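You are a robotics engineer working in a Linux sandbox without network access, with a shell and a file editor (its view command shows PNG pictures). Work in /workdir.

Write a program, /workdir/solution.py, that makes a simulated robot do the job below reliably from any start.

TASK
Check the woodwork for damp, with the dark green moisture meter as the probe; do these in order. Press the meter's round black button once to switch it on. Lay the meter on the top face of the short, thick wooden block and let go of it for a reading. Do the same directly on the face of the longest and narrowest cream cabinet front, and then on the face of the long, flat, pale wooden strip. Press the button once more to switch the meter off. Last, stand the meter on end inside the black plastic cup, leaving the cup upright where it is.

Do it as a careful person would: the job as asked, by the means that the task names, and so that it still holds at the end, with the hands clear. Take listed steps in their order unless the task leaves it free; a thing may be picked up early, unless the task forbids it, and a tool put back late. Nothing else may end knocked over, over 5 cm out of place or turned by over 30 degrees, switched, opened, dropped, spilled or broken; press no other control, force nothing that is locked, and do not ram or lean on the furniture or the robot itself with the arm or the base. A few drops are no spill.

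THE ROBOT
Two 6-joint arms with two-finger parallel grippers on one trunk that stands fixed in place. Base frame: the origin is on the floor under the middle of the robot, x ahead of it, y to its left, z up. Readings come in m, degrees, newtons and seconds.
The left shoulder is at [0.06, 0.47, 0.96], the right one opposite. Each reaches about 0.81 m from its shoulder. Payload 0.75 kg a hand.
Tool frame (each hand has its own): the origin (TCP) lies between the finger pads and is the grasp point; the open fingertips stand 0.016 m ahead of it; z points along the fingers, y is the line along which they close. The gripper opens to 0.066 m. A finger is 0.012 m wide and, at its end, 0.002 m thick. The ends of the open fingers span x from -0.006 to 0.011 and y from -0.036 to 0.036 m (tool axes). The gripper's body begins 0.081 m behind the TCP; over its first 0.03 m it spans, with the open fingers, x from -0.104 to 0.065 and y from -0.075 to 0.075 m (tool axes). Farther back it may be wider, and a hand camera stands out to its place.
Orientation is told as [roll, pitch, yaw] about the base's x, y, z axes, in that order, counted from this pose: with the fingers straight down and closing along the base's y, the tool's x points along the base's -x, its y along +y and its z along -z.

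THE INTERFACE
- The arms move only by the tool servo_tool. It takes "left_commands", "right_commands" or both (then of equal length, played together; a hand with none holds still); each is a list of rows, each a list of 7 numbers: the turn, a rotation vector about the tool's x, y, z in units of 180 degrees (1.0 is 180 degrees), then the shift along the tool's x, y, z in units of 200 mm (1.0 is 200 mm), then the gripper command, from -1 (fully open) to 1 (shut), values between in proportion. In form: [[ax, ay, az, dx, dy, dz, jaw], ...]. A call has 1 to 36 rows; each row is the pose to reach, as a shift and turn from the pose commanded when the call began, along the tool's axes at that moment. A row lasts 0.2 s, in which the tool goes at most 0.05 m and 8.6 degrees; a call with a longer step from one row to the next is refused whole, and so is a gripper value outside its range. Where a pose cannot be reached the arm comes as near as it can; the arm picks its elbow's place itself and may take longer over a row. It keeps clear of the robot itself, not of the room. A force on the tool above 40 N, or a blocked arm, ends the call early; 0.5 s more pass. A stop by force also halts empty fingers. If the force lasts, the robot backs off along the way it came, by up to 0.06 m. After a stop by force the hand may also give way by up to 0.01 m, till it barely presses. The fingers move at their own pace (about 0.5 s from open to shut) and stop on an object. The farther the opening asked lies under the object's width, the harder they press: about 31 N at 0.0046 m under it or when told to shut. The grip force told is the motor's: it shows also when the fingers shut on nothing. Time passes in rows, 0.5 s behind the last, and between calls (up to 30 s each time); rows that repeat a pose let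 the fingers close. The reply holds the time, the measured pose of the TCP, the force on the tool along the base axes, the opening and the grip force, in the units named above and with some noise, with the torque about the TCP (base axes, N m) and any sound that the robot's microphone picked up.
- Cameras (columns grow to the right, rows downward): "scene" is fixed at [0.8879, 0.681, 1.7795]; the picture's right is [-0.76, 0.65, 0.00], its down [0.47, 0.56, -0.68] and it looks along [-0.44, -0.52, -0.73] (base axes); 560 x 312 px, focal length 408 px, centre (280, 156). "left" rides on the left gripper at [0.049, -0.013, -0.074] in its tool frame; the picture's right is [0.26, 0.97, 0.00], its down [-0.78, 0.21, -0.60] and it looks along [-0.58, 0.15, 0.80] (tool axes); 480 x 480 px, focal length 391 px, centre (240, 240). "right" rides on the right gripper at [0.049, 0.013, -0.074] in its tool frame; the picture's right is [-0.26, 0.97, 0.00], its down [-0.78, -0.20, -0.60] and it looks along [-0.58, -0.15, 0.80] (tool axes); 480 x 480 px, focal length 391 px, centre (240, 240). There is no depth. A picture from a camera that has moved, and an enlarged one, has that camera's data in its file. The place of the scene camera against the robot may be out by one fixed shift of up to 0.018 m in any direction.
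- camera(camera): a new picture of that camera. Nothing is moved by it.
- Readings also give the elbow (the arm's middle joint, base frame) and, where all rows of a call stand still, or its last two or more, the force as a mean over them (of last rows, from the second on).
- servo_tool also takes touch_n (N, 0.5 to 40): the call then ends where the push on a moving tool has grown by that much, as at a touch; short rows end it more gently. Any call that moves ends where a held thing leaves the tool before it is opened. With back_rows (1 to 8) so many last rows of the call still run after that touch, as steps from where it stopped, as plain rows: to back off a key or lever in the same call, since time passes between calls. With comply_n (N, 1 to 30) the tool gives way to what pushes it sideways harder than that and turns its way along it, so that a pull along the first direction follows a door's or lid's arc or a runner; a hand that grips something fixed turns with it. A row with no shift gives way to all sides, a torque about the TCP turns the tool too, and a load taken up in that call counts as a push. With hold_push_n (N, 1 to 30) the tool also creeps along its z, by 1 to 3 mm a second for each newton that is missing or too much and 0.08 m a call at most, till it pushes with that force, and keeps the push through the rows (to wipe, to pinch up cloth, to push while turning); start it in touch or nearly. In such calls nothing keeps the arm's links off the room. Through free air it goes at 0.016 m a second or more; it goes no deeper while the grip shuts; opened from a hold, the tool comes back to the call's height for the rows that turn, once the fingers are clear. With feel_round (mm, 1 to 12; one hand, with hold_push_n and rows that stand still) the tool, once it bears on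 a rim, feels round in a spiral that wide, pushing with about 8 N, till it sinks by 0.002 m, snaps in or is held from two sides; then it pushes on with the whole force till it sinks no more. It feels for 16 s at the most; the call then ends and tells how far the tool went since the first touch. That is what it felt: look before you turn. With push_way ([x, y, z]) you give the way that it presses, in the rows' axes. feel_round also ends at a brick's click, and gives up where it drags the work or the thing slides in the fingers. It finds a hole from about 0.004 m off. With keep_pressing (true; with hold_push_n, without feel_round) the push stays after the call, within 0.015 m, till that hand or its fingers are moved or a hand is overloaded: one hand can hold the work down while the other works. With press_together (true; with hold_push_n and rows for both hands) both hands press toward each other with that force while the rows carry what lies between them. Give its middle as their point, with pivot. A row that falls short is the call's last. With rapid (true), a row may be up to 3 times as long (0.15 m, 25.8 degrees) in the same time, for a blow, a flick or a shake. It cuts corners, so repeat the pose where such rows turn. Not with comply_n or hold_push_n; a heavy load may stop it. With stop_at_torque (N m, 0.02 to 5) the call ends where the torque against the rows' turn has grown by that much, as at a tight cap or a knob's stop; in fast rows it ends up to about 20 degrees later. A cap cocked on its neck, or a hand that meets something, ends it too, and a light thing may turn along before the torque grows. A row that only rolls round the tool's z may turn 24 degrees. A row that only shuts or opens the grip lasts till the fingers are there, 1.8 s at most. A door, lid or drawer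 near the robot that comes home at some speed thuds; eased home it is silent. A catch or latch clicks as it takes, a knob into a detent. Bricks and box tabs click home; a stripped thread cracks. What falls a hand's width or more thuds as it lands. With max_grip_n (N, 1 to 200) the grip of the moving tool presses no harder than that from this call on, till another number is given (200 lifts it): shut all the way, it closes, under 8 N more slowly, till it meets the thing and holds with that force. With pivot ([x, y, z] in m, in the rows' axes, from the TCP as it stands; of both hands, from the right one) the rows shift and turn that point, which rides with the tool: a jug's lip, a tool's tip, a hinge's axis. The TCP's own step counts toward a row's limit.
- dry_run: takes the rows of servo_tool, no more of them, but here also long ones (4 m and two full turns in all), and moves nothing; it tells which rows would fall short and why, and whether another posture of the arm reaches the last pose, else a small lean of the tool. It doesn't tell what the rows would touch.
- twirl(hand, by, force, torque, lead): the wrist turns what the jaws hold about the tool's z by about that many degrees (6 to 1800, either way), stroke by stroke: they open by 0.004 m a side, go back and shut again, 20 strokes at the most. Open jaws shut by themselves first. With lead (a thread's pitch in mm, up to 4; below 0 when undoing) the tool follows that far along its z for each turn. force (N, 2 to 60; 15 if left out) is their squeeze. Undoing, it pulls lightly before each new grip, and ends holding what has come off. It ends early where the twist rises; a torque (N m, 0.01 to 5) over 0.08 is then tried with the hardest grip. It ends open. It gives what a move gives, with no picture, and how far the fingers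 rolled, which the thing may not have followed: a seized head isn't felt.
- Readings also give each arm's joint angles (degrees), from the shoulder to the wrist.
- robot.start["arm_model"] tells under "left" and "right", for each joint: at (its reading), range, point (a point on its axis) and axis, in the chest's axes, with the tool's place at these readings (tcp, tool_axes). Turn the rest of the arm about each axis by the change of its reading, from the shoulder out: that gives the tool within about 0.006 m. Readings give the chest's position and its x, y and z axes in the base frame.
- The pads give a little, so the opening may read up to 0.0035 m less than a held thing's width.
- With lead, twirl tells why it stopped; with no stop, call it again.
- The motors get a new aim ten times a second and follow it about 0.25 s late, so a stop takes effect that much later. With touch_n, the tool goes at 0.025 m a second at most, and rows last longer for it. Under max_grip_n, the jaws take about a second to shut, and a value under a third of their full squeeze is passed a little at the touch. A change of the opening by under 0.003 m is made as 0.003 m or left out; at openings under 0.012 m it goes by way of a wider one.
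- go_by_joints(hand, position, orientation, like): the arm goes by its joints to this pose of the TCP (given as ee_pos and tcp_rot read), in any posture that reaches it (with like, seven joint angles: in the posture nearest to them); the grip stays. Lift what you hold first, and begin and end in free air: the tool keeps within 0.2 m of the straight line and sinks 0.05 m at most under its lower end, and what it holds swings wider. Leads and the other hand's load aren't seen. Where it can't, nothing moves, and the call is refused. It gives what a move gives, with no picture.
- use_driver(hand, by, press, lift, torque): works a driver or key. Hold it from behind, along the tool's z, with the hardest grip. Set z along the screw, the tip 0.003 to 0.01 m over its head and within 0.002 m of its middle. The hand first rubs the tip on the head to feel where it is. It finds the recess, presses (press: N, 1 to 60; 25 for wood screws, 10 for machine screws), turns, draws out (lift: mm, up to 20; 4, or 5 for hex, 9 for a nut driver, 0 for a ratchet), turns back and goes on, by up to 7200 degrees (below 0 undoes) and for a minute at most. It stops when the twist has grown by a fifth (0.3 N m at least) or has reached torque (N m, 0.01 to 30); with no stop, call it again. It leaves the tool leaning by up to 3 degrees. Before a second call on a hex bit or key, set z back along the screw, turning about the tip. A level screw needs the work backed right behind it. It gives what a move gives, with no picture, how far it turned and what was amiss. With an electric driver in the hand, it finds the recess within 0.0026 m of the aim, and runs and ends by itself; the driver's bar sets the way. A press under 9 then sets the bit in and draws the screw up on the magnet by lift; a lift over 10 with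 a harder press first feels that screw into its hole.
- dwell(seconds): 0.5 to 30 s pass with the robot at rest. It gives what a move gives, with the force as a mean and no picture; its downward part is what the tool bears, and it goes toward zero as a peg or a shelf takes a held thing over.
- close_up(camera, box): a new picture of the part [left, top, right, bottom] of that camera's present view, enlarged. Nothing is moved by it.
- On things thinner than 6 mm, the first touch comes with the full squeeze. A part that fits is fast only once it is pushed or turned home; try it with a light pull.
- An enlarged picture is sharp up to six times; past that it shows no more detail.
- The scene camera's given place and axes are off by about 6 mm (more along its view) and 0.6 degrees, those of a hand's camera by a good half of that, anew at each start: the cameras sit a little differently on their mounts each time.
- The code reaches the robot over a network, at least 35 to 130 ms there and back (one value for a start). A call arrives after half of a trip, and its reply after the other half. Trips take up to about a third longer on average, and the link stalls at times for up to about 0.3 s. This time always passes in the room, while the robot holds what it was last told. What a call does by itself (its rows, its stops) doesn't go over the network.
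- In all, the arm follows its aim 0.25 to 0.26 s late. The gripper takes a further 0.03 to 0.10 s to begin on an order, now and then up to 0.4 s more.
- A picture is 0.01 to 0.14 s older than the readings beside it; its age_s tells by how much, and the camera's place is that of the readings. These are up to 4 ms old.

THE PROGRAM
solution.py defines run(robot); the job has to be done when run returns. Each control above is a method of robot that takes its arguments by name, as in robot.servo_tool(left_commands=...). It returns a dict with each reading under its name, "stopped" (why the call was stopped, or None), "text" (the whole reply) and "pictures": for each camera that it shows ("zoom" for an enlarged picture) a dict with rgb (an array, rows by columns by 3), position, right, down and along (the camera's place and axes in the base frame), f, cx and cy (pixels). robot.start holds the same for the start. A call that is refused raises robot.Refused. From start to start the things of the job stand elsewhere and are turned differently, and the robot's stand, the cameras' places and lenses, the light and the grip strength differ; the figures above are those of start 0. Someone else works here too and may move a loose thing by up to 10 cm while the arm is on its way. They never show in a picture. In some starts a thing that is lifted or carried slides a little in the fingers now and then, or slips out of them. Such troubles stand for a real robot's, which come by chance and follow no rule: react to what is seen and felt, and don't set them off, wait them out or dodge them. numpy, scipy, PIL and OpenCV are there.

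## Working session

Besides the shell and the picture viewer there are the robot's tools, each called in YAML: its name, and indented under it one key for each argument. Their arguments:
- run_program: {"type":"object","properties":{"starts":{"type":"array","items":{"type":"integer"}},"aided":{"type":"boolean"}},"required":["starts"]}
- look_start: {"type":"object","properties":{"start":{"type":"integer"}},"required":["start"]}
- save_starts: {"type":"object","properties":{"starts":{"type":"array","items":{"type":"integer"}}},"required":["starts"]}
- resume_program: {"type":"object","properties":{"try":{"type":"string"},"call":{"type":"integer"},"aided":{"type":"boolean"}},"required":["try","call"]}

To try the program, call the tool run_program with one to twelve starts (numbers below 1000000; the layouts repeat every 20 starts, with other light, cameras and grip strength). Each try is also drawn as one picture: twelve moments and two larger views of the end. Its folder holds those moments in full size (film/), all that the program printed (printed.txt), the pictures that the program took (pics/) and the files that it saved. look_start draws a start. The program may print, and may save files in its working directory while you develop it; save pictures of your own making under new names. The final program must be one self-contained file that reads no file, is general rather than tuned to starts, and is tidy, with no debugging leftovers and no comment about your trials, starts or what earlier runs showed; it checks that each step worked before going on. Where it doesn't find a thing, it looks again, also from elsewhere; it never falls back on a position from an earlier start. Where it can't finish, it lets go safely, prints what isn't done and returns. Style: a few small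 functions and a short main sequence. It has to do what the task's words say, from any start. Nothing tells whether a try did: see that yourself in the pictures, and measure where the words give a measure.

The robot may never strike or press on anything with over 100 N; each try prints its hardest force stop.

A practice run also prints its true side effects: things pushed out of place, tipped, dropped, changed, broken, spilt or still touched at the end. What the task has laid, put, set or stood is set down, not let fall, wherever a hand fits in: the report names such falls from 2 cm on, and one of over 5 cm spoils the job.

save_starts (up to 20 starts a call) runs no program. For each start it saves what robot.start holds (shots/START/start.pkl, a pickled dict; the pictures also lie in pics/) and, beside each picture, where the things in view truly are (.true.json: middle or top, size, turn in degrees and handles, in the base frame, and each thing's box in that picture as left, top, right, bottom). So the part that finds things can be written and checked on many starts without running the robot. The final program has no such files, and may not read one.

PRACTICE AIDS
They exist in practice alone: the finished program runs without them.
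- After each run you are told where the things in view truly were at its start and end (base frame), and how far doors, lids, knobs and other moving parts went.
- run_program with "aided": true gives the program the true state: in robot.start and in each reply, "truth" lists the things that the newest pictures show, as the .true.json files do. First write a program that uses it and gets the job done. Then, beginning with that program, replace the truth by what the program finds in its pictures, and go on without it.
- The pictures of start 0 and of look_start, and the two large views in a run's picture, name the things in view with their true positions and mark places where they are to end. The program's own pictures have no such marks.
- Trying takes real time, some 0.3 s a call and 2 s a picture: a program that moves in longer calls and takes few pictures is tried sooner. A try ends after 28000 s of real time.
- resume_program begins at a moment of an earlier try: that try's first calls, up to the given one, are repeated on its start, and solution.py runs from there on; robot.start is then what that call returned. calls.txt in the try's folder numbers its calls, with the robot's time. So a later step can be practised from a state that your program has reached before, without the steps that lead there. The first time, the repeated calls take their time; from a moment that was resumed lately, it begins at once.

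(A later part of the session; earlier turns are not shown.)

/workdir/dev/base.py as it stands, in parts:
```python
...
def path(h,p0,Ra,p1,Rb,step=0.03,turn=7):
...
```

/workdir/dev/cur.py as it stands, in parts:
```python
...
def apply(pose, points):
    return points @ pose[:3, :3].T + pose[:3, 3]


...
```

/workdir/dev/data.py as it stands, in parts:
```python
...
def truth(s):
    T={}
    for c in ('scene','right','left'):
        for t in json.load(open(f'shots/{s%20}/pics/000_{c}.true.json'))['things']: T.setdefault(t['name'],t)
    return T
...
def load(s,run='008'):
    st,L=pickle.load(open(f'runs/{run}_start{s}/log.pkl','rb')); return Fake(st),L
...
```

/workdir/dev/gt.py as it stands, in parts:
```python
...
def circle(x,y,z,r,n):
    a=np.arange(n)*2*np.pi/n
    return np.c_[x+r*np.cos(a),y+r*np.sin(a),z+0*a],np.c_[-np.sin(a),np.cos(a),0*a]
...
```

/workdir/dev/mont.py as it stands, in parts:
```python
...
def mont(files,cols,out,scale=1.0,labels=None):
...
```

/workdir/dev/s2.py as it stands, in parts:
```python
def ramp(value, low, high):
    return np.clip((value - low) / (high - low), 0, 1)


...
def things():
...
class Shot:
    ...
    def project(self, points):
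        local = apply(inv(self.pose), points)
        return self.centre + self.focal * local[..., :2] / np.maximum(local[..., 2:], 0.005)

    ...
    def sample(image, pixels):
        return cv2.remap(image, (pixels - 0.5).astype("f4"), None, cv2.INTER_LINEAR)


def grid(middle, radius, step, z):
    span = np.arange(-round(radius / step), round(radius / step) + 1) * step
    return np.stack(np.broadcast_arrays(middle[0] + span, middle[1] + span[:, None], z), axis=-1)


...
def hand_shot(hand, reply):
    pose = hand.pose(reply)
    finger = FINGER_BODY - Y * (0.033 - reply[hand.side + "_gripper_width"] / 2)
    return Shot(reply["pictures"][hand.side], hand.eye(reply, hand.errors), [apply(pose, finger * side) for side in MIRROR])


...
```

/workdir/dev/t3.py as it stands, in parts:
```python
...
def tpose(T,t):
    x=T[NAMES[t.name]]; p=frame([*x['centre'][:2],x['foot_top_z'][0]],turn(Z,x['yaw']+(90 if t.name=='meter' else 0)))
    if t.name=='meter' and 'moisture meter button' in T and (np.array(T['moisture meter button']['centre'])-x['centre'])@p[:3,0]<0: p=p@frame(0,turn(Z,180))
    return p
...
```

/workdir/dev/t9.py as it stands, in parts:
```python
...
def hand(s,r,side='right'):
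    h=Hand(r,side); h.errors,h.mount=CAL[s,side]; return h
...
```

```bash
cd /workdir; cat dev/s2.py
```

```text
def ramp(value, low, high):
    return np.clip((value - low) / (high - low), 0, 1)


def slab(length, width, z, radius=0.0, x=0.0):
    """A level loop round a rectangle with rounded corners."""
    angles = np.radians(np.arange(4)[:, None] * 90 + np.linspace(0, 90, 7))
    corners = np.array([[1, 1], [-1, 1], [-1, -1], [1, -1]]) * [length / 2 - radius, width / 2 - radius]
    loop = (corners[:, None] + radius * np.dstack([np.cos(angles), np.sin(angles)])).reshape(-1, 2)
    return np.c_[loop + [x, 0], np.full(len(loop), z)]


def disc(radius, z, x=0.0):
    return slab(2 * radius, 2 * radius, z, radius, x)


def resample(loop, count):
    loop = np.vstack([loop, loop[:1]])
    arc = np.r_[0, np.cumsum(np.linalg.norm(np.diff(loop, axis=0), axis=1) + 1e-9)]
    return np.transpose([np.interp((np.arange(count) + 0.5) / count * arc[-1], arc, column) for column in loop.T])


class Thing:
    def __init__(self, name, colour, body, marks=(), level=0.858):
        self.name, self.colour, self.marks = name, colour, marks
        self.body = np.vstack(body)
        self.height = self.body[:, 2].max()
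        self.pose = frame(level * Z)


def things():
    rounding = [(0.0063 * (1 - np.cos(a)), 0.013 + side * (0.0067 + 0.0063 * np.sin(a))) for a in np.radians([0, 30, 60, 90]) for side in (-1, 1)]
    return (Thing("meter", "green", [slab(0.12 - 2 * inset, 0.055 - 2 * inset, z, 0.01 - inset) for inset, z in rounding],
                  [slab(0.0224, 0.0448, 0.0268, x=-0.0297), disc(0.0107, 0.035, 0.0148), slab(0.0103, 0.0413, 0.0268, x=0.0502)]),
            Thing("block", "wood", [slab(0.12, 0.05, 0), slab(0.12, 0.05, 0.038)]),
            Thing("strip", "wood", [slab(0.28, 0.066, 0.006), slab(0.28, 0.066, 0.019)], level=0.85),
            Thing("cup", "black", [disc(0.033, 0.02), disc(0.0412, 0.095)], [disc(0.041, 0.095)], level=0.839),
            Thing("front", None, [slab(0.775, 0.24, 0.019)], [slab(0.775, 0.24, 0.019), slab(0.645, 0.11, 0.019)], level=0.839))


class Shot:
    def __init__(self, picture, pose, hidden=()):
        self.pose, self.focal, self.centre = pose, picture["f"], np.array([picture["cx"], picture["cy"]])
        rgb, self.grey = picture["rgb"].astype("f4"), cv2.cvtColor(picture["rgb"], cv2.COLOR_RGB2GRAY)
        self.image = cv2.GaussianBlur(rgb, (0, 0), 1.0)
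        self.seen = np.ones(rgb.shape[:2], "f4")
        for part in hidden:
            hull = cv2.convexHull(self.project(part).astype("i4"))
            cv2.polylines(cv2.fillConvexPoly(self.seen, hull, 0), [hull], True, 0, 12)
        tone = np.log(self.image + 6)
        pale = (tone.sum(2) >= np.percentile(tone.sum(2), 65)) & (rgb.max(2) < 250)
        red, green, blue = np.moveaxis(tone - np.median(tone[pale], axis=0), 2, 0)
        self.colours = {"green": ramp(green - np.maximum(red, blue + 0.03), 0, 0.08) * ramp(green, 0, -0.3),
                        "wood": ramp(red - blue, 0.2, 0.4) * ramp(green, -1.4, -1.0),
                        "black": ramp(np.maximum(red, green), -0.9, -1.3)}

    def project(self, points):
        local = apply(inv(self.pose), points)
        return self.centre + self.focal * local[..., :2] / np.maximum(local[..., 2:], 0.005)

    @staticmethod
    def sample(image, pixels):
        return cv2.remap(image, (pixels - 0.5).astype("f4"), None, cv2.INTER_LINEAR)


def grid(middle, radius, step, z):
    span = np.arange(-round(radius / step), round(radius / step) + 1) * step
    return np.stack(np.broadcast_arrays(middle[0] + span, middle[1] + span[:, None], z), axis=-1)


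def search(shots, thing, middle, radius, step=0.004):
    """The level pose at which the thing's outline best encloses its colour, and how well."""
    level = thing.pose[2, 3] + thing.height / 2
    size = np.linalg.norm(thing.body[:, :2], axis=1).max() + thing.height
    plane, half = grid(middle, radius + size, step, level), int(size / step) + 4
    poses = [frame([*middle[:2], thing.pose[2, 3]], turn(Z, yaw)) for yaw in range(0, 180, 6)]
    sums = np.zeros((4, len(poses), *plane.shape[:2]), "f4")
    for shot in shots:
        pixels, eye = shot.project(plane), shot.pose[:3, 3]
        seen, colour = shot.sample(shot.seen, pixels), shot.sample(shot.colours[thing.colour] * shot.seen, pixels)
        for i, pose in enumerate(poses):
            rays = apply(pose, thing.body) - eye
            shadow = (eye + rays * (level - eye[2]) / rays[:, 2:] - pose[:3, 3])[:, :2] / step + half
            inside = cv2.fillConvexPoly(np.zeros((2 * half + 1,) * 2, "f4"), cv2.convexHull(shadow.round().astype("i4")), 1)
            around = cv2.dilate(inside, np.ones((9, 9))) - inside
            for k, (image, kernel) in enumerate(itertools.product((colour, seen), (inside, around))):
                sums[k, i] += cv2.filter2D(image, -1, kernel / kernel.sum(), borderType=cv2.BORDER_CONSTANT)
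    score = sums[0] / np.maximum(sums[2], 0.8) - 1.5 * (sums[1] + 0.03) / (sums[3] + 0.06)
    score[:, np.linalg.norm(plane[..., :2] - middle[:2], axis=2) > radius] = -1
    i, row, column = np.unravel_index(score.argmax(), score.shape)
    return frame([*plane[row, column, :2], thing.pose[2, 3]], poses[i][:3, :3]), score.max()


def edges(shot, thing, pose, reach):
    """Points of the thing's outline and marks, the picture's edges next to them and their normals."""
    loops = list(thing.marks)
    if thing.colour:
        loops.append(thing.body[cv2.convexHull(shot.project(apply(pose, thing.body)).astype("f4"), returnPoints=False)[:, 0]])
    loops = [resample(loop, int(np.ptp(loop, axis=0).sum() * 400) + 20) for loop in loops]
    points, ahead = np.vstack(loops), np.vstack([np.roll(loop, -1, axis=0) for loop in loops])
    pixels = shot.project(apply(pose, points))
    along = shot.project(apply(pose, ahead)) - pixels
    along /= np.linalg.norm(along, axis=1, keepdims=True) + 1e-9
    normals, offsets = along[:, ::-1] * [-1, 1], np.arange(-reach - 1, reach + 1.1, 0.5)
    lines = pixels[:, None] + offsets[:, None] * normals[:, None]
    profile = sum(shot.sample(shot.image, lines + side * along[:, None]) for side in (-2, 0, 2)) / 3
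    slope = np.linalg.norm(np.gradient(profile, axis=1), axis=2) * 2
    before, here, after = slope[:, :-2], slope[:, 1:-1], slope[:, 2:]
    peak = np.sqrt(here) * (here >= before) * (here >= after) * (here > 0.8) * np.exp(-(offsets[1:-1] / reach)**2)
    best = np.arange(len(points)), peak.argmax(axis=1)
    offset = offsets[1:-1][best[1]] + np.clip((before - after)[best] / (4 * (before - 2 * here + after)[best] - 1e-6), -0.25, 0.25)
    offset[peak[best] == 0] = 10 * reach
    seen = shot.sample(shot.seen, lines).min(axis=1) > 0.99
    return points[seen], (pixels + offset[:, None] * normals)[seen], normals[seen]


def fit(shots, thing, guess, spread=(0.02, 0.02, 0.004, 1e-5, 1e-5, 0.2), reaches=(0.009, 0.005, 0.002, 0.001)):
    """Refine a pose on the pictures' edges; also tells what share of the outline has an edge on it."""
    change = np.zeros(6)
    zoom = np.mean([shot.focal / np.linalg.norm(shot.pose[:3, 3] - apply(guess, thing.height * Z)) for shot in shots])
    for reach in np.maximum(np.array(reaches) * zoom, 2):
        found = [edges(shot, thing, guess @ screw(change), reach) for shot in shots]

        def misses(change):
            return np.concatenate([((shot.project(apply(guess @ screw(change), points)) - pixels) * normals).sum(axis=1)
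                                   for shot, (points, pixels, normals) in zip(shots, found)])
        change = settle(misses, change, np.array(spread), reach / 3)
    miss = misses(change)
    return guess @ screw(change), (np.abs(miss) < 0.75 * reach).sum() / max(len(miss), 60)


def settle(misses, start, spread, scale):
    """Least squares that shrugs off outliers and keeps the unknowns within their usual spread."""
    def costs(values):
        miss = misses(values) / scale
        return np.r_[np.sign(miss) * np.sqrt(np.log1p(miss**2)), 2 * values / spread]
    return least_squares(costs, start, x_scale=spread, ftol=1e-4).x


FINGER = np.array([[0.018, 0.046, -0.02], [0.0096, 0.0337, 0.016], [-0.0007, 0.0334, 0.016], [-0.011, 0.0357, -0.02]])
FINGER_BODY = np.vstack([FINGER] + [[x, y, -0.06] for x in (-0.023, 0.027) for y in (0.037, 0.061)])
MIRROR = np.array([[1, -1, 1], [1, 1, 1]])


def hand_shot(hand, reply):
    pose = hand.pose(reply)
    finger = FINGER_BODY - Y * (0.033 - reply[hand.side + "_gripper_width"] / 2)
    return Shot(reply["pictures"][hand.side], hand.eye(reply, hand.errors), [apply(pose, finger * side) for side in MIRROR])


def fingertips(lens, shots):
    """Where the fingertips show: theirs are the only edges that stay put from view to view."""
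    still = np.median([np.hypot(*np.gradient(shot.image.mean(axis=2))) for shot in shots], axis=0)
    still = cv2.GaussianBlur(np.minimum(still, 8), (0, 0), 1.5)
    shifts = np.mgrid[-30:31, -30:31].reshape(2, -1).T
    for side in MIRROR:
        corners = lens.project(FINGER * side)
        outline = np.vstack([np.linspace(corners[i], corners[j] * k + corners[i] * (1 - k), 20) for i, j, k in ((1, 0, 0.4), (1, 2, 1), (2, 3, 0.4))])
        yield corners[1] + shifts[Shot.sample(still, outline + shifts[:, None]).sum(axis=1).argmax()]


def matches(shots):
    """For each two views, the rays (in camera axes) to details that both show."""
    sift, features = cv2.SIFT_create(contrastThreshold=0.01), []
    for shot in shots:
        keys, looks = sift.detectAndCompute(shot.grey, cv2.erode(shot.seen, np.ones((21, 21))).astype("u1"))
        rays = np.c_[(cv2.KeyPoint_convert(keys) + 0.25 - shot.centre) / shot.focal, np.ones(len(keys))]
        features.append((rays / np.linalg.norm(rays, axis=1, keepdims=True), np.sqrt(looks / looks.sum(axis=1, keepdims=True))))
    for (i, (rays, looks)), (j, (other_rays, other_looks)) in itertools.combinations(enumerate(features), 2):
        best = [a for a, b in cv2.BFMatcher().knnMatch(looks, other_looks, k=2) if a.distance < 0.8 * b.distance]
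        yield i, j, rays[[m.queryIdx for m in best]], other_rays[[m.trainIdx for m in best]]


def calibrate(hand, replies):
    shots = [hand_shot(hand, reply) for reply in replies]
    lens = Shot(replies[0]["pictures"][hand.side], hand.mount)
    tips, pairs = list(fingertips(lens, shots)), list(matches(shots))
    shift = settle(lambda change: (lens.project(apply(screw(change), FINGER[1] * MIRROR)) - tips).ravel() / 10,
                   np.zeros(6), np.repeat([0.1, 0.15], 3), 1)
    hand.mount = inv(screw(shift)) @ hand.mount
    linked = np.eye(9)
    linked[(0, 1, 2), (3, 4, 4)] = -0.37, 0.1, -0.25

    def misses(values):
        eyes, out = [hand.eye(reply, linked @ values) for reply in replies], []
        for i, j, rays, other_rays in pairs:
            base, rays, other_rays = eyes[i][:3, 3] - eyes[j][:3, 3], rays @ eyes[i][:3, :3].T, other_rays @ eyes[j][:3, :3].T
            planes = np.cross(base, rays), np.cross(base, other_rays)
            out.append(lens.focal * (planes[0] * other_rays).sum(axis=1) / np.linalg.norm(np.hstack(planes), axis=1))
        return np.concatenate(out)
    values = np.zeros(9)
    for scale in (12, 6, 3, 1.5):
        values = settle(misses, values, np.repeat([S1, 0.06, S3], 3), scale)
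    hand.errors = linked @ values
    m = misses(values)
    return int((np.abs(m) < 1).sum()), len(m), tips, (lens.project(apply(screw(shift), FINGER[1] * MIRROR)) - tips).ravel()
S1, S3 = .002, .004


def search_frame(shot, thing, middle, radius, step=0.004):
    """The level pose at which the thing's long lines best lie on edges of the picture."""
    half = int(0.5 * np.ptp(thing.body[:, 0]) / step) + 8
    plane = grid([0, 0], radius + half * step, step, thing.height)
    lines = np.zeros((2, 2 * half + 1, 2 * half + 1), "f4")
    for loop in thing.marks:
        points = resample(loop, 1000)
        upright = np.abs(np.gradient(points[:, 0])) < 1e-5
        lines[(upright.astype(int), *(points[:, 1::-1] / step + half).round().astype(int).T)] = 1
    best = []
    for yaw in np.arange(0, 180, 1.5):
        pose = frame([*middle[:2], thing.pose[2, 3]], turn(Z, yaw))
        pixels = shot.project(apply(pose, plane))
        flat, seen = np.log(shot.sample(shot.image, pixels) + 6), cv2.erode(shot.sample(shot.seen, pixels), np.ones((5, 5)))
        slopes = [np.minimum(np.linalg.norm(np.gradient(flat, axis=axis), axis=2) * seen, 0.1) for axis in (0, 1)]
        score = sum(cv2.matchTemplate(cv2.GaussianBlur(slopes[k] - slopes[1 - k], (0, 0), 0.8), lines[k], cv2.TM_CCORR) for k in (0, 1))
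        row, column = np.unravel_index(score.argmax(), score.shape)
        best.append((pose @ frame(plane[row + half, column + half] * [1, 1, 0]), score.max() / lines.sum() / 0.1))
    return max(best, key=lambda found: found[1])


def skyline(shots, middle, level, radius=0.33, step=0.002):
    """Points on whatever stands above the level: there the views agree on an edge."""
    found = []
    for z in np.arange(level - 0.04, level + 0.1, 0.004):
        plane = grid(middle, radius, step, z)
        views, seen = [], []
        for shot in shots:
            pixels = shot.project(plane)
            flat = np.log(shot.sample(shot.image, pixels) + 15)
            seen.append(cv2.erode(shot.sample(shot.seen, pixels), np.ones((7, 7))) > 0.99)
            detail = flat - cv2.blur(flat, (5, 5))
            views.append(detail / np.sqrt(cv2.blur((detail**2).sum(axis=2), (7, 7)) + 0.04**2)[..., None] * seen[-1][..., None])
        count = np.sum(seen, axis=0)
        agreement = cv2.blur((sum(views)**2).sum(axis=2) - sum((view**2).sum(axis=2) for view in views), (7, 7))
        found.append(agreement / np.maximum(count * (count - 1), 8))
    found = np.array(found)
    plane[..., 2] = level - 0.04 + 0.004 * found.argmax(axis=0)
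    return plane, found.max(axis=0)
```

```bash
cd /workdir; cat dev/e7.py dev/plan0.py dev/data.py dev/t9.py dev/t3.py
```

```text
import pickle
def run(robot):
    LOG=[]
    T={t['name']:t for t in robot.start['truth']}
    H={s:Hand(robot,s) for s in ('left','right')}
    for h in H.values(): h.park()
    r=robot.camera(camera='scene'); LOG.append(r)
    m=np.array(T['moisture meter']['centre']); b=np.array(T['glued corner block']['centre']); st=np.array(T['maple stile']['centre'])
    for side,t in (('right',.6*m+.4*b),('left',st+[0,.03,0])):
        h=H[side]
        for p in spread(h,h.vantages(t,.38),7):
            h.move(p); h.reply=robot.dwell(seconds=.5)
            r=robot.camera(camera=side); LOG.append({**h.reply,**r})
            e=inv(p)@h.pose()
            if np.linalg.norm(e[:3,3])>.025: print(side,e[:3,3].round(3),np.round(h.posture(p),2),h.reply[side+'_joint angles'])
        if side=='right':
            for t in (m,b,np.array(T['black plastic cup']['centre'])):
                p=min(h.vantages(t,.24),key=lambda p:(p@h.mount)[2,2]+.002*abs(h.posture(p)[3]-h.posture(h.pose())[3]))
                h.move(p); h.reply=robot.dwell(seconds=.5)
                r=robot.camera(camera=side); LOG.append({**h.reply,**r})
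        h.park()
    pickle.dump((robot.start,LOG),open('log.pkl','wb'))
import numpy as np, json
from scipy.spatial import cKDTree
from scipy.spatial.transform import Rotation as Rot
import sys; sys.path.insert(0,'dev')
from base import ori,wrist,SH
def box(lo,hi,s=.008): return np.stack(np.meshgrid(*[np.linspace(a,b,int(np.ceil((b-a)/s))+1) for a,b in zip(lo,hi)]),-1).reshape(-1,3)
sec=[(16,-6,11,36),(-6,-13,16,47),(-28,-21,21,58),(-50,-27,27,61),(-70,-27,27,61)]
S=np.array(sec)[::-1]/1000; F=[]
for z in np.arange(.016,-.07,-.007):
    a,b,y=[np.interp(z,S[:,0],S[:,k]) for k in(1,2,3)]
    F.append(box((a,.033,z),(b,y,z),.012))
F=np.vstack(F)
HAND=np.vstack([F,F*[1,-1,1],box((-.022,-.075,-.097),(.022,.075,-.072),.012),box((.045,-.026,-.092),(.066,.026,-.07),.012),box((-.107,-.024,-.135),(-.045,.024,-.092),.02)])
print(len(HAND))
def Z(a): return Rot.from_euler('z',a,degrees=True).as_matrix()
def truth(s):
    T={}
    for c in ('scene','right','left'):
        for t in json.load(open(f'shots/{s}/pics/000_{c}.true.json'))['things']: T.setdefault(t['name'],t)
    return T
TIP=np.array([.003,0,.014])
def grasp(c,head,lean,d):
    R=ori(head,lean); return c-Z(head)[:,0]*d-R@TIP,R
def reach(h,p,R):
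    d,q=wrist(h,p,R); return min(.605-d,(170-abs(q[2]))/1000,(123-q[1])/1000)
for s in range(20):
    T=truth(s); cup=np.array(T['black plastic cup']['centre']); off=np.r_[np.round((cup[:2]-[.555,-.129])/.05)*.05,0]
    m=T['moisture meter']; b=T['glued corner block']
    a=np.linspace(0,6.28,40); CUP=np.array([[cup[0]+.041*np.cos(t),cup[1]+.041*np.sin(t),z] for t in a for z in np.arange(.934,.86,-.006)])
    DR=box((-.108,-.3,.86),(.108,0,.94),.006)@Z(4.4).T+[.5865,-.3435,0]+off
    HI=box((-.025,-.017,.86),(.025,.017,.915),.005)+[.315,-.289,0]+off
    BL=box((-.06,-.025,-.019),(.06,.025,.019),.005)@Z(b['yaw']).T+b['centre']
    tr=cKDTree(np.vstack([CUP,DR,HI,BL])); tr2=cKDTree(np.vstack([CUP,DR,HI]))
    MET=box((-.06,-.0275,-.013),(.06,.0275,.013),.012)
    def clear(t,p,R): return min(t.query(HAND@R.T+p-k*R[:,2],distance_upper_bound=.03)[0].min() for k in (0,.02,.05))
    res=[]; pk=[]
    for lean in (0,10,20,25,30,35,40,45):
      for d in (-.024,-.012,0,.012,.024):
        P=[]
        for head in (m['yaw']+90,m['yaw']-90):
            p,R=grasp(np.array(m['centre']),head,lean,d); r=reach('right',p+[0,0,.02],R)
            if r>0: P.append((min(clear(tr,p,R),.03),r,head))
        Q=[]
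        for rel in range(0,360,15):
          for sh in (0,-.015,.015):
            head=b['yaw']+rel; c=np.array(b['centre'])+[0,0,.032]+Z(b['yaw'])[:,0]*sh
            p,R=grasp(c,head,lean,d); r=reach('right',p+[0,0,.02],R)
            if r>0.003: Q.append((min(clear(tr2,p,R),tr2.query(MET@Z(head).T+c)[0].min(),.03),r,rel,sh))
        if P: pk.append((round(max(P)[0]*1000),lean,d))
        if P and Q:
            q=max(Q,key=lambda q:min(q[0],.015)-.00003*abs((q[2]+90)%180-90)-.1*abs(q[3]))
            res.append((min(max(P)[0],q[0],.015)-.15*abs(d)-.00003*abs((q[2]+90)%180-90)-.00002*lean,lean,d,np.round(np.array(max(P))*[1000,1000,1]),np.round(np.array(q)*[1000,1000,1,1000])))
    print(s,'m',m['centre'][:2],m['yaw']+90,'b',b['centre'][:2],b['yaw'],'|',max(res,key=lambda t:t[0])[1:] if res else None,'| best pick',max(pk,key=lambda t:(t[0],-abs(t[2]))) if pk else None)
import pickle,json,glob,numpy as np
def truth(s):
    T={}
    for c in ('scene','right','left'):
        for t in json.load(open(f'shots/{s%20}/pics/000_{c}.true.json'))['things']: T.setdefault(t['name'],t)
    return T
class Fake:
    def __init__(s,start): s.start=start
def load(s,run='008'):
    st,L=pickle.load(open(f'runs/{run}_start{s}/log.pkl','rb')); return Fake(st),L
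STARTS=[21,22,23,25,28,32,35,39]
import sys,time; sys.path.insert(0,'dev')
from t3 import *
CAL=pickle.load(open('dev/cal.pkl','rb'))
def hand(s,r,side='right'):
    h=Hand(r,side); h.errors,h.mount=CAL[s,side]; return h
if __name__=='__main__':
  ims=[]
  for s in (21,25,35,39):
    r,L=load(s); T=truth(s); h=hand(s,r)
    for k,t in ((8,things()[0]),(10,things()[3])):
        S=[hand_shot(h,L[k])]; tp=tpose(T,t); g,sc=search(S,t,tp[:3,3],.03)
        p,q=max((fit(S,t,g@frame(0,turn(Z,a))) for a in (0,180)),key=lambda x:x[1])
        im=draw(S[0],[(t,p)]); u=S[0].project(p[:3,3]+t.height*.7*Z).astype(int); ims.append(im[max(u[1]-125,0):u[1]+125,max(u[0]-110,0):u[0]+110])
  mont(ims,4,'dev/o.png',2)
import sys,time; sys.path.insert(0,'dev')
from data import *; from mont import mont
from cur import *
np.set_printoptions(linewidth=200,suppress=True)
NAMES=dict(meter='moisture meter',block='glued corner block',strip='maple stile',cup='black plastic cup')
def tpose(T,t):
    x=T[NAMES[t.name]]; p=frame([*x['centre'][:2],x['foot_top_z'][0]],turn(Z,x['yaw']+(90 if t.name=='meter' else 0)))
    if t.name=='meter' and 'moisture meter button' in T and (np.array(T['moisture meter button']['centre'])-x['centre'])@p[:3,0]<0: p=p@frame(0,turn(Z,180))
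    return p
def dp(p,q):
    return np.r_[(p[:3,3]-q[:3,3])*1000,(np.degrees(np.arctan2(*(q[:3,:3].T@p[:3,0])[1::-1]))+90)%180-90].round(1)
def draw(shot,ts):
    im=cv2.cvtColor(np.clip(shot.image**2-4,0,255).astype('u1'),cv2.COLOR_RGB2BGR); im[shot.seen==0]//=2
    for t,p in ts:
        P,U,N=edges(shot,t,p,2)
        for u in shot.project(apply(p,P)): cv2.circle(im,tuple(np.round((u-.5)*8).astype(int)),6,(0,0,255),-1,cv2.LINE_AA,3)
    return im
if __name__=='__main__':
  for s in STARTS:
    r,L=load(s); T=truth(s)
    for side,V,names in (('right',L[1:8],('meter','block','cup')),('left',L[11:18],('strip',))):
        h=Hand(r,side); t0=time.time(); c=calibrate(h,V); print(s,side,(h.errors*1000).round(0),c[:2],np.ravel(c[2]),c[3].round(1),round(time.time()-t0,1))
        S=[hand_shot(h,v) for v in V]; out=''
        for t in things():
            if t.name in names:
                tp=tpose(T,t); g,sc=search(S,t,tp[:3,3]+[.03,.02,0],.1)
                p,q=max((fit(S,t,g@frame(0,turn(Z,a))) for a in (0,180)),key=lambda x:x[1]); out+=f'   {t.name} {sc:.2f} {dp(p,tp)} {q:.2f}'
        print(out,round(time.time()-t0,1))
```

View /workdir/start0/pics/000_scene.png

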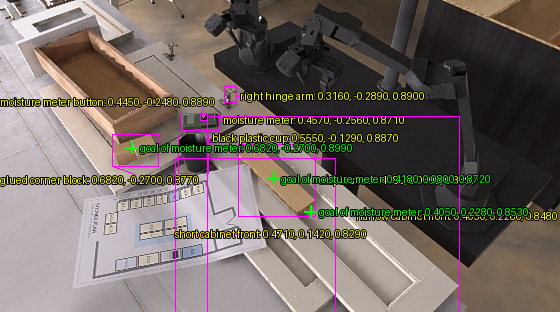

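```bash
cd /workdir; ls runs; ls runs/008_start21 runs/008_start21/film; python3 -c "
import sys; sys.path.insert(0,'dev')
from data import *
T=truth(0)
for k,v in T.items(): print(k,{a:b for a,b in v.items() if a not in ('name','box')})
"; cat dev/mont.py; cat dev/t11.py dev/t12.py
```

```text
002_start0
003_start0
003_start20
003_start6
003_start9
004_start16
005_start0
006_start0
007_start0
008_start21
008_start22
008_start23
008_start25
008_start28
008_start32
008_start35
008_start39
runs/008_start21:
calls.txt
film
film.png
log.pkl
pics
printed.txt
solution.py

runs/008_start21/film:
00_0s.png
01_4s.png
02_15s.png
03_21s.png
04_29s.png
05_41s.png
06_47s.png
07_58s.png
08_64s.png
09_71s.png
10_91s.png
11_91s.png
moisture meter button {'centre': [0.445, -0.248, 0.889], 'handles': [[0.445, -0.248, 0.893]], 'moves': 'slides', 'axis': [0.0, 0.0, -1.0], 'now': -0.0, 'shut_open': [0.0, 0.004]}
moisture meter {'centre': [0.457, -0.256, 0.871], 'size': [0.055, 0.12, 0.026], 'yaw': -123.0, 'tilt': 0, 'foot_top_z': [0.858, 0.884]}
glued corner block {'centre': [0.682, -0.27, 0.877], 'size': [0.12, 0.05, 0.038], 'yaw': -12.0, 'tilt': 0, 'foot_top_z': [0.858, 0.896]}
narrow cabinet front {'centre': [0.405, 0.228, 0.848], 'size': [0.775, 0.24, 0.019], 'yaw': 88.0, 'tilt': 0, 'foot_top_z': [0.839, 0.858]}
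maple stile {'centre': [0.418, 0.08, 0.859], 'size': [0.28, 0.066, 0.019], 'yaw': 89.0, 'tilt': 0, 'foot_top_z': [0.85, 0.869]}
black plastic cup {'centre': [0.555, -0.129, 0.887], 'size': [0.084, 0.082, 0.095], 'yaw': 90.0, 'tilt': 0, 'foot_top_z': [0.839, 0.934]}
right hinge arm {'centre': [0.316, -0.289, 0.89], 'handles': [[0.318, -0.289, 0.898]], 'moves': 'turns', 'axis': [-0.01, 1.0, 0.0], 'pivot': [0.326, -0.289, 0.863], 'now': -0.0, 'shut_open': [0.0, 80.0]}
short cabinet front {'centre': [0.471, 0.142, 0.829], 'size': [0.595, 0.305, 0.019], 'yaw': 89.0, 'tilt': 0, 'foot_top_z': [0.82, 0.839]}
import cv2,numpy as np,sys
def mont(files,cols,out,scale=1.0,labels=None):
    ims=[cv2.imread(f) if isinstance(f,str) else f for f in files]
    ims=[cv2.resize(i,None,fx=scale,fy=scale,interpolation=cv2.INTER_AREA if scale<1 else cv2.INTER_CUBIC) for i in ims]
    h=max(i.shape[0] for i in ims);w=max(i.shape[1] for i in ims)
    rows=(len(ims)+cols-1)//cols
    M=np.zeros((rows*h,cols*w,3),np.uint8)
    for k,i in enumerate(ims):
        if labels: cv2.putText(i,str(labels[k]),(4,18),0,0.6,(0,255,255),2)
        M[k//cols*h:k//cols*h+i.shape[0],k%cols*w:k%cols*w+i.shape[1]]=i
    cv2.imwrite(out,M)
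if __name__=='__main__':
    mont([f'shots/{s}/pics/000_scene.png' for s in range(10)],3,'dev/m0.png',labels=range(10))
    mont([f'shots/{s}/pics/000_scene.png' for s in range(10,20)],3,'dev/m1.png',labels=range(10,20))
import sys,time; sys.path.insert(0,'dev')
from t9 import *
ims=[]
for s in STARTS:
    r,L=load(s); T=truth(s); h=hand(s,r); out=''
    for k,t in ((8,things()[0]),(9,things()[1]),(10,things()[3])):
        S=[hand_shot(h,L[k])]; tp=tpose(T,t); g,sc=search(S,t,tp[:3,3]+[.02,0,0],.05)
        p,q=max((fit(S,t,g@frame(0,turn(Z,a))) for a in (0,180)),key=lambda x:x[1]); out+=f' | {t.name} {sc:.2f} {dp(p,tp)[:3+(k<10)]} {q:.2f} {(p[:3,0]@tp[:3,0]>0) if k==8 else ""}'
    t0=time.time(); m=np.array(T['moisture meter']['centre']); b=np.array(T['glued corner block']['centre'])
    P,A=skyline([hand_shot(h,l) for l in L[1:8]],.6*m+.4*b,.858); print(s,out,round(time.time()-t0,1))
    im=cv2.applyColorMap((np.clip((P[...,2]-.82)/.14,0,1)*255).astype('u1'),cv2.COLORMAP_JET); im[A<.3]=0; ims.append(im.transpose(1,0,2)[::-1,::-1].copy())
mont(ims,4,'dev/o.png',1.3,labels=STARTS)
import sys,time; sys.path.insert(0,'dev')
from t9 import *
for s in range(20):
    p=pickle.load(open(f'shots/{s}/start.pkl','rb'))['pictures']['scene']; T=truth(s); sh=Shot(p,camera_pose(p)); out=''; t0=time.time()
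    for t in things()[:4]:
        g,sc=search([sh],t,np.array([.55,-.1,0]),.45,.005); out+=f' | {sc:.2f} {dp(g,tpose(T,t))[[0,1,3]].round(0)}'
        if t.name=='strip': st=g
    t1=time.time(); t=things()[4]; g,sc=search_frame(sh,t,st[:3,3],.25); x=T['narrow cabinet front']
    print(s,out,'| front %.2f'%sc,dp(g,frame(x['centre'],turn(Z,88.5)))[[0,1,3]].round(0),round(t1-t0,1),round(time.time()-t1,1))
```

```bash
cd /workdir; python3 - <<'E'
import sys; sys.path.insert(0,'dev')
from data import *; import cv2
r,L=load(21)
im=cv2.cvtColor(L[0]['pictures']['scene']['rgb'],cv2.COLOR_RGB2BGR)
cv2.imwrite('dev/o.png',cv2.resize(im,None,fx=2.5,fy=2.5,interpolation=cv2.INTER_CUBIC))
ims=[cv2.cvtColor(L[k]['pictures']['right']['rgb'],cv2.COLOR_RGB2BGR) for k in range(1,11)]+[cv2.cvtColor(L[k]['pictures']['left']['rgb'],cv2.COLOR_RGB2BGR) for k in (11,14)]
import numpy as np
cv2.imwrite('dev/o2.png',cv2.resize(np.vstack([np.hstack(ims[i:i+4]) for i in (0,4,8)]),None,fx=.8,fy=.8,interpolation=cv2.INTER_AREA))
E
```

```text
(no output)
```

View /workdir/dev/o.png

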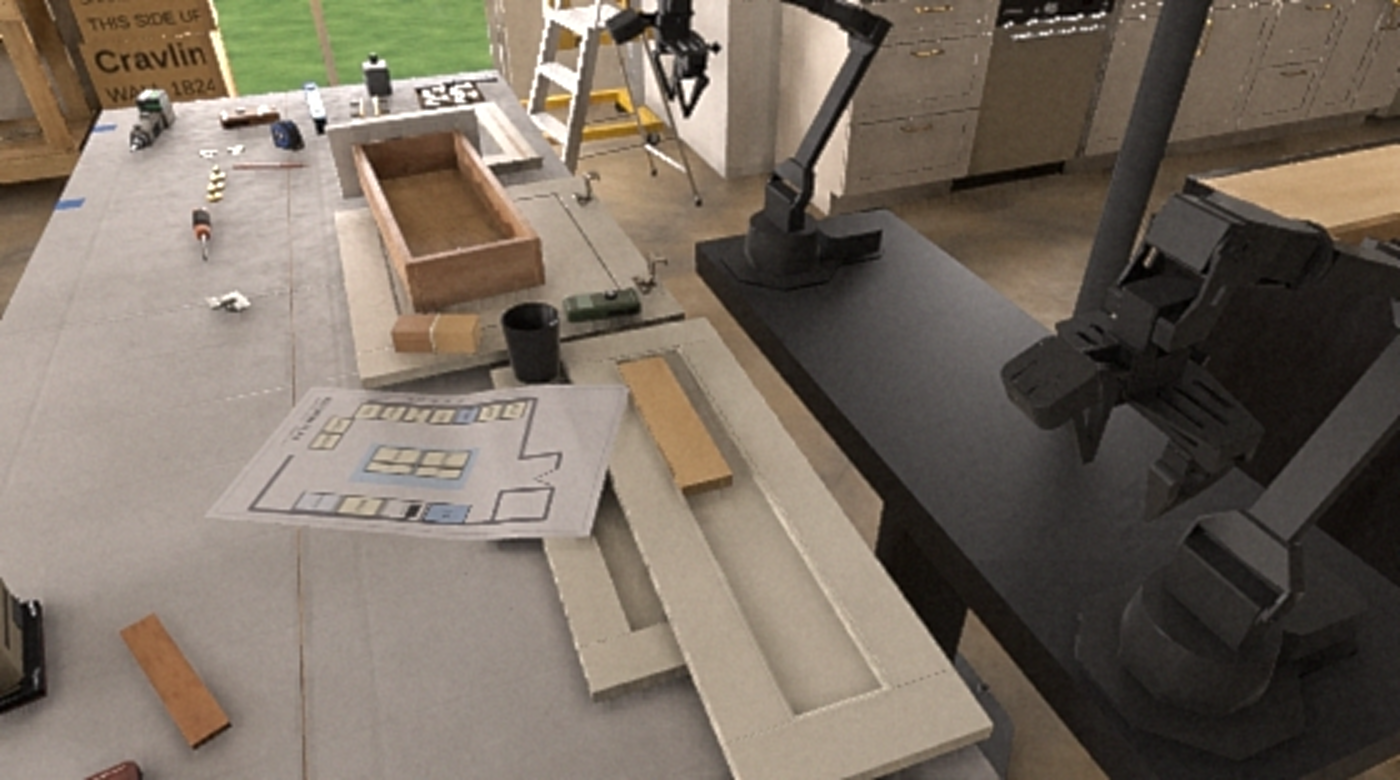

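View /workdir/dev/o2.png

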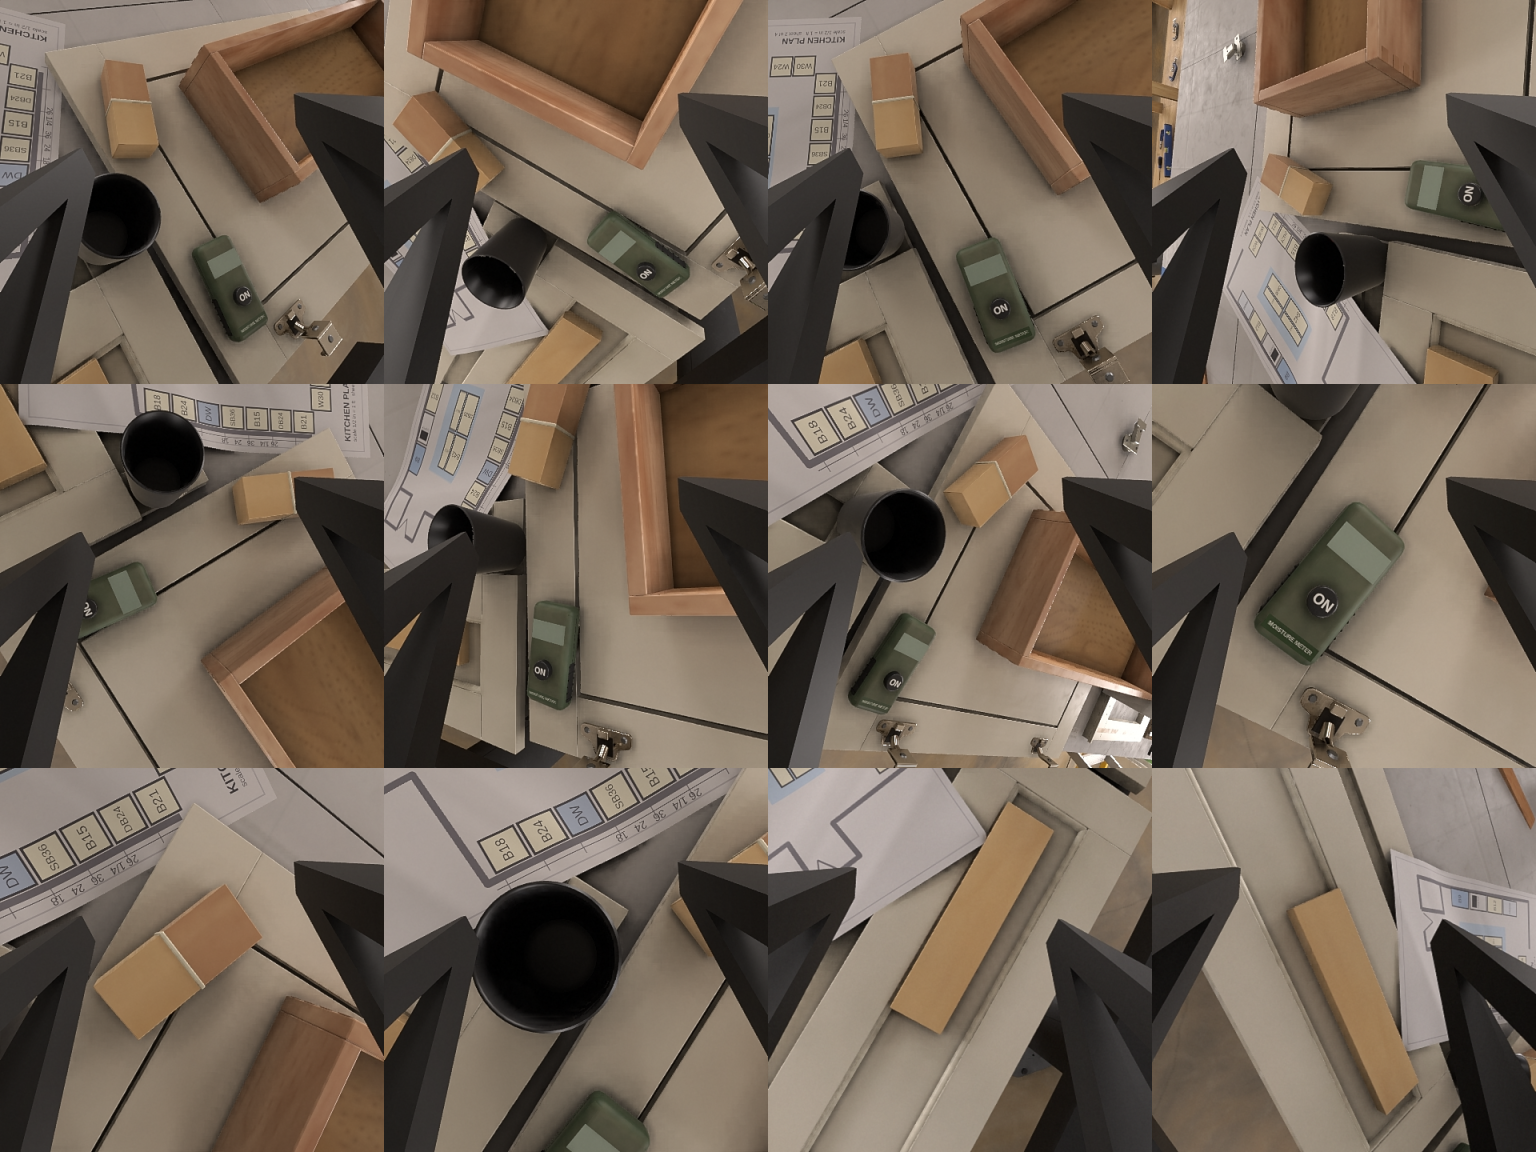

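```bash
cd /workdir; cat dev/s1.py dev/s2.py > dev/cur.py; cat > dev/t13.py <<'E'
import sys,time; sys.path.insert(0,'dev')
from t9 import *
def hull(shots, middle, level, thr, dil):
    space = np.array([grid(middle, 0.34, 0.004, z) for z in level + np.arange(0, 0.1, 0.004)])
    flat = space.reshape(-1, space.shape[2], 3)
    seen = busy = 0
    for shot in shots:
        pixels = shot.project(flat)
        slope = np.linalg.norm(np.dstack(np.gradient(np.log(shot.image + 15), axis=(0, 1))), axis=2)
        view = shot.sample(shot.seen, pixels)
        seen, busy = seen + view, busy + view * shot.sample(ramp(cv2.dilate(slope, np.ones((dil, dil))), thr/2, thr), pixels)
    occ = (busy > np.maximum(seen - 0.6, 2.5)).reshape(space.shape[:3])
    return space, occ
ims=[]
thr,dil=float(sys.argv[1]),int(sys.argv[2])
for s in STARTS:
    r,L=load(s); T=truth(s); h=hand(s,r)
    t0=time.time(); m=np.array(T['moisture meter']['centre']); b=np.array(T['glued corner block']['centre'])
    P,O=hull([hand_shot(h,l) for l in L[1:8]],.6*m+.4*b,.858,thr,dil); print(s,round(time.time()-t0,1))
    Hm=(P[...,2]*O).max(0)
    im=cv2.applyColorMap((np.clip((Hm-.85)/.11,0,1)*255).astype('u1'),cv2.COLORMAP_JET); im[Hm==0]=0; ims.append(im.transpose(1,0,2)[::-1,::-1].copy())
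mont(ims,4,'dev/o.png',2.2,labels=STARTS)
E
python3 dev/t13.py .06 7
```

```text
21 0.5
22 0.5
23 0.5
25 0.6
28 0.5
32 0.5
35 0.5
39 0.5
```

View /workdir/dev/o.png

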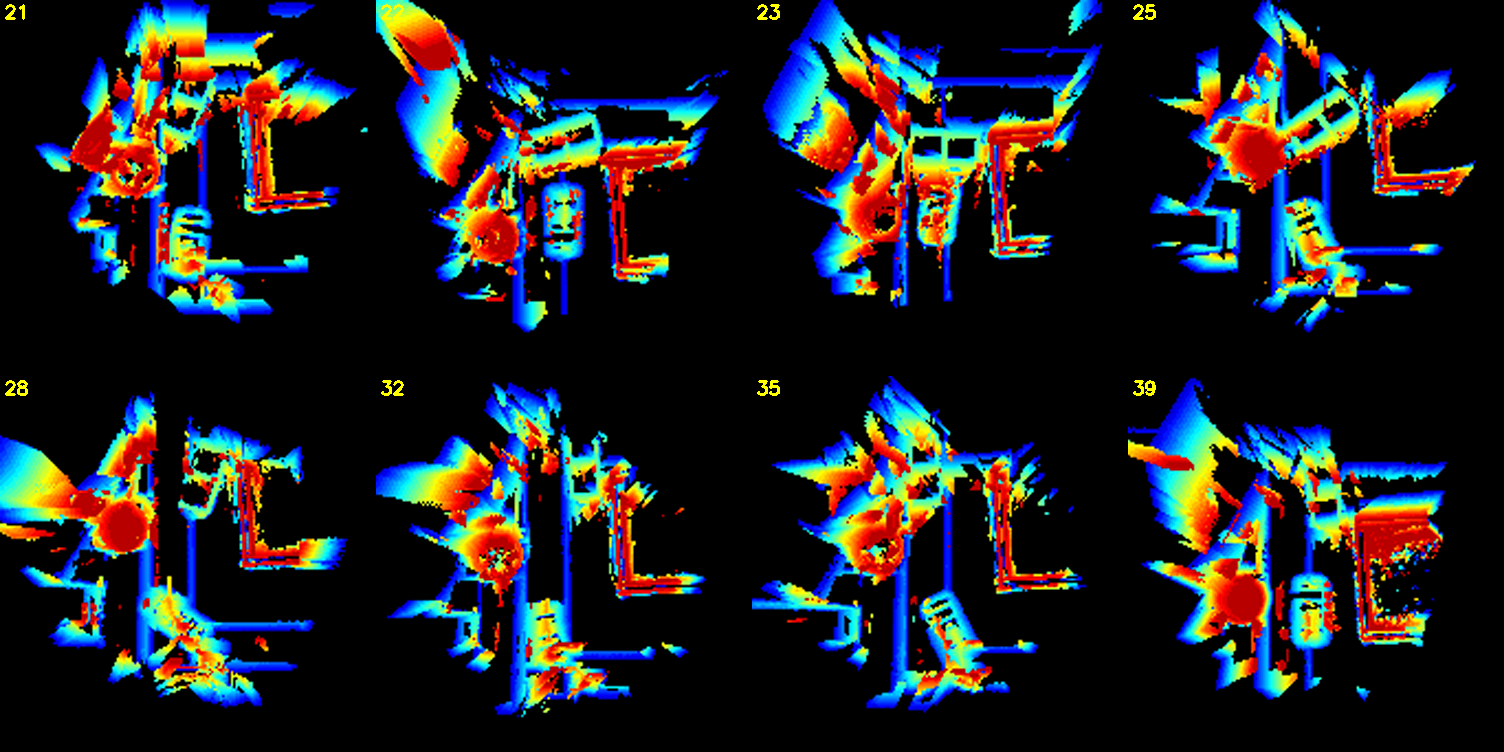

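```bash
cd /workdir; cat > dev/t13.py <<'E'
import sys,time; sys.path.insert(0,'dev')
from t9 import *
def busy_map(shot,thr,win):
    corner = np.sqrt(np.maximum(cv2.cornerMinEigenVal(np.log(shot.image.mean(axis=2) + 15), win),0))
    return np.maximum(ramp(corner, thr/2, thr), shot.colours['wood'])
def hull(shots, middle, level, thr, win):
    space = np.array([grid(middle, 0.34, 0.004, z) for z in level + np.arange(0, 0.1, 0.004)])
    flat = space.reshape(-1, space.shape[2], 3)
    seen = busy = 0
    for shot in shots:
        pixels = shot.project(flat)
        view = shot.sample(shot.seen, pixels)
        seen, busy = seen + view, busy + view * shot.sample(busy_map(shot,thr,win), pixels)
    occ = (busy > np.maximum(seen - 0.8, 2.2)).reshape(space.shape[:3])
    return space, occ
ims=[];ms=[]
thr,dil=float(sys.argv[1]),int(sys.argv[2])
for s in STARTS:
    r,L=load(s); T=truth(s); h=hand(s,r)
    t0=time.time(); m=np.array(T['moisture meter']['centre']); b=np.array(T['glued corner block']['centre'])
    S=[hand_shot(h,l) for l in L[1:8]]
    for sh in S:
        for t in things()[:4]:
            hu=cv2.convexHull(sh.project(apply(tpose(T,t),t.body)).astype('i4'))
            cv2.polylines(cv2.fillConvexPoly(sh.seen, hu, 0), [hu], True, 0, 12)
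    P,O=hull(S,.6*m+.4*b,.858,thr,dil)
    Hm=(P[...,2]*O).max(0)
    im=cv2.applyColorMap((np.clip((Hm-.85)/.11,0,1)*255).astype('u1'),cv2.COLORMAP_JET); im[Hm==0]=0
    o=P[0,0,0,:2]
    for t in things()[:4]:
        cv2.polylines(im,[cv2.convexHull(((apply(tpose(T,t),t.body)[:,:2]-o)/.004).round().astype('i4'))],True,(255,255,255))
    cup=np.array(T['black plastic cup']['centre']); off=np.round((cup[:2]-[.555,-.129])/.05)*.05
    cv2.circle(im,tuple(((off+[.315,-.289]-o)/.004).round().astype(int)),5,(255,0,255))
    cv2.line(im,*[tuple(((off+p-o)/.004).round().astype(int)) for p in ([.478,-.352],[.695,-.335])],(255,0,255))
    ims.append(im.transpose(1,0,2)[::-1,::-1].copy()); ms.append(np.dstack([busy_map(S[2],thr,dil)*255*S[2].seen,S[2].grey,S[2].grey]).astype('u1'))
mont(ims,4,'dev/o.png',2.2,labels=STARTS); mont(ms,4,'dev/o2.png',.6)
E
python3 dev/t13.py .02 11
```

```text
(no output)
```

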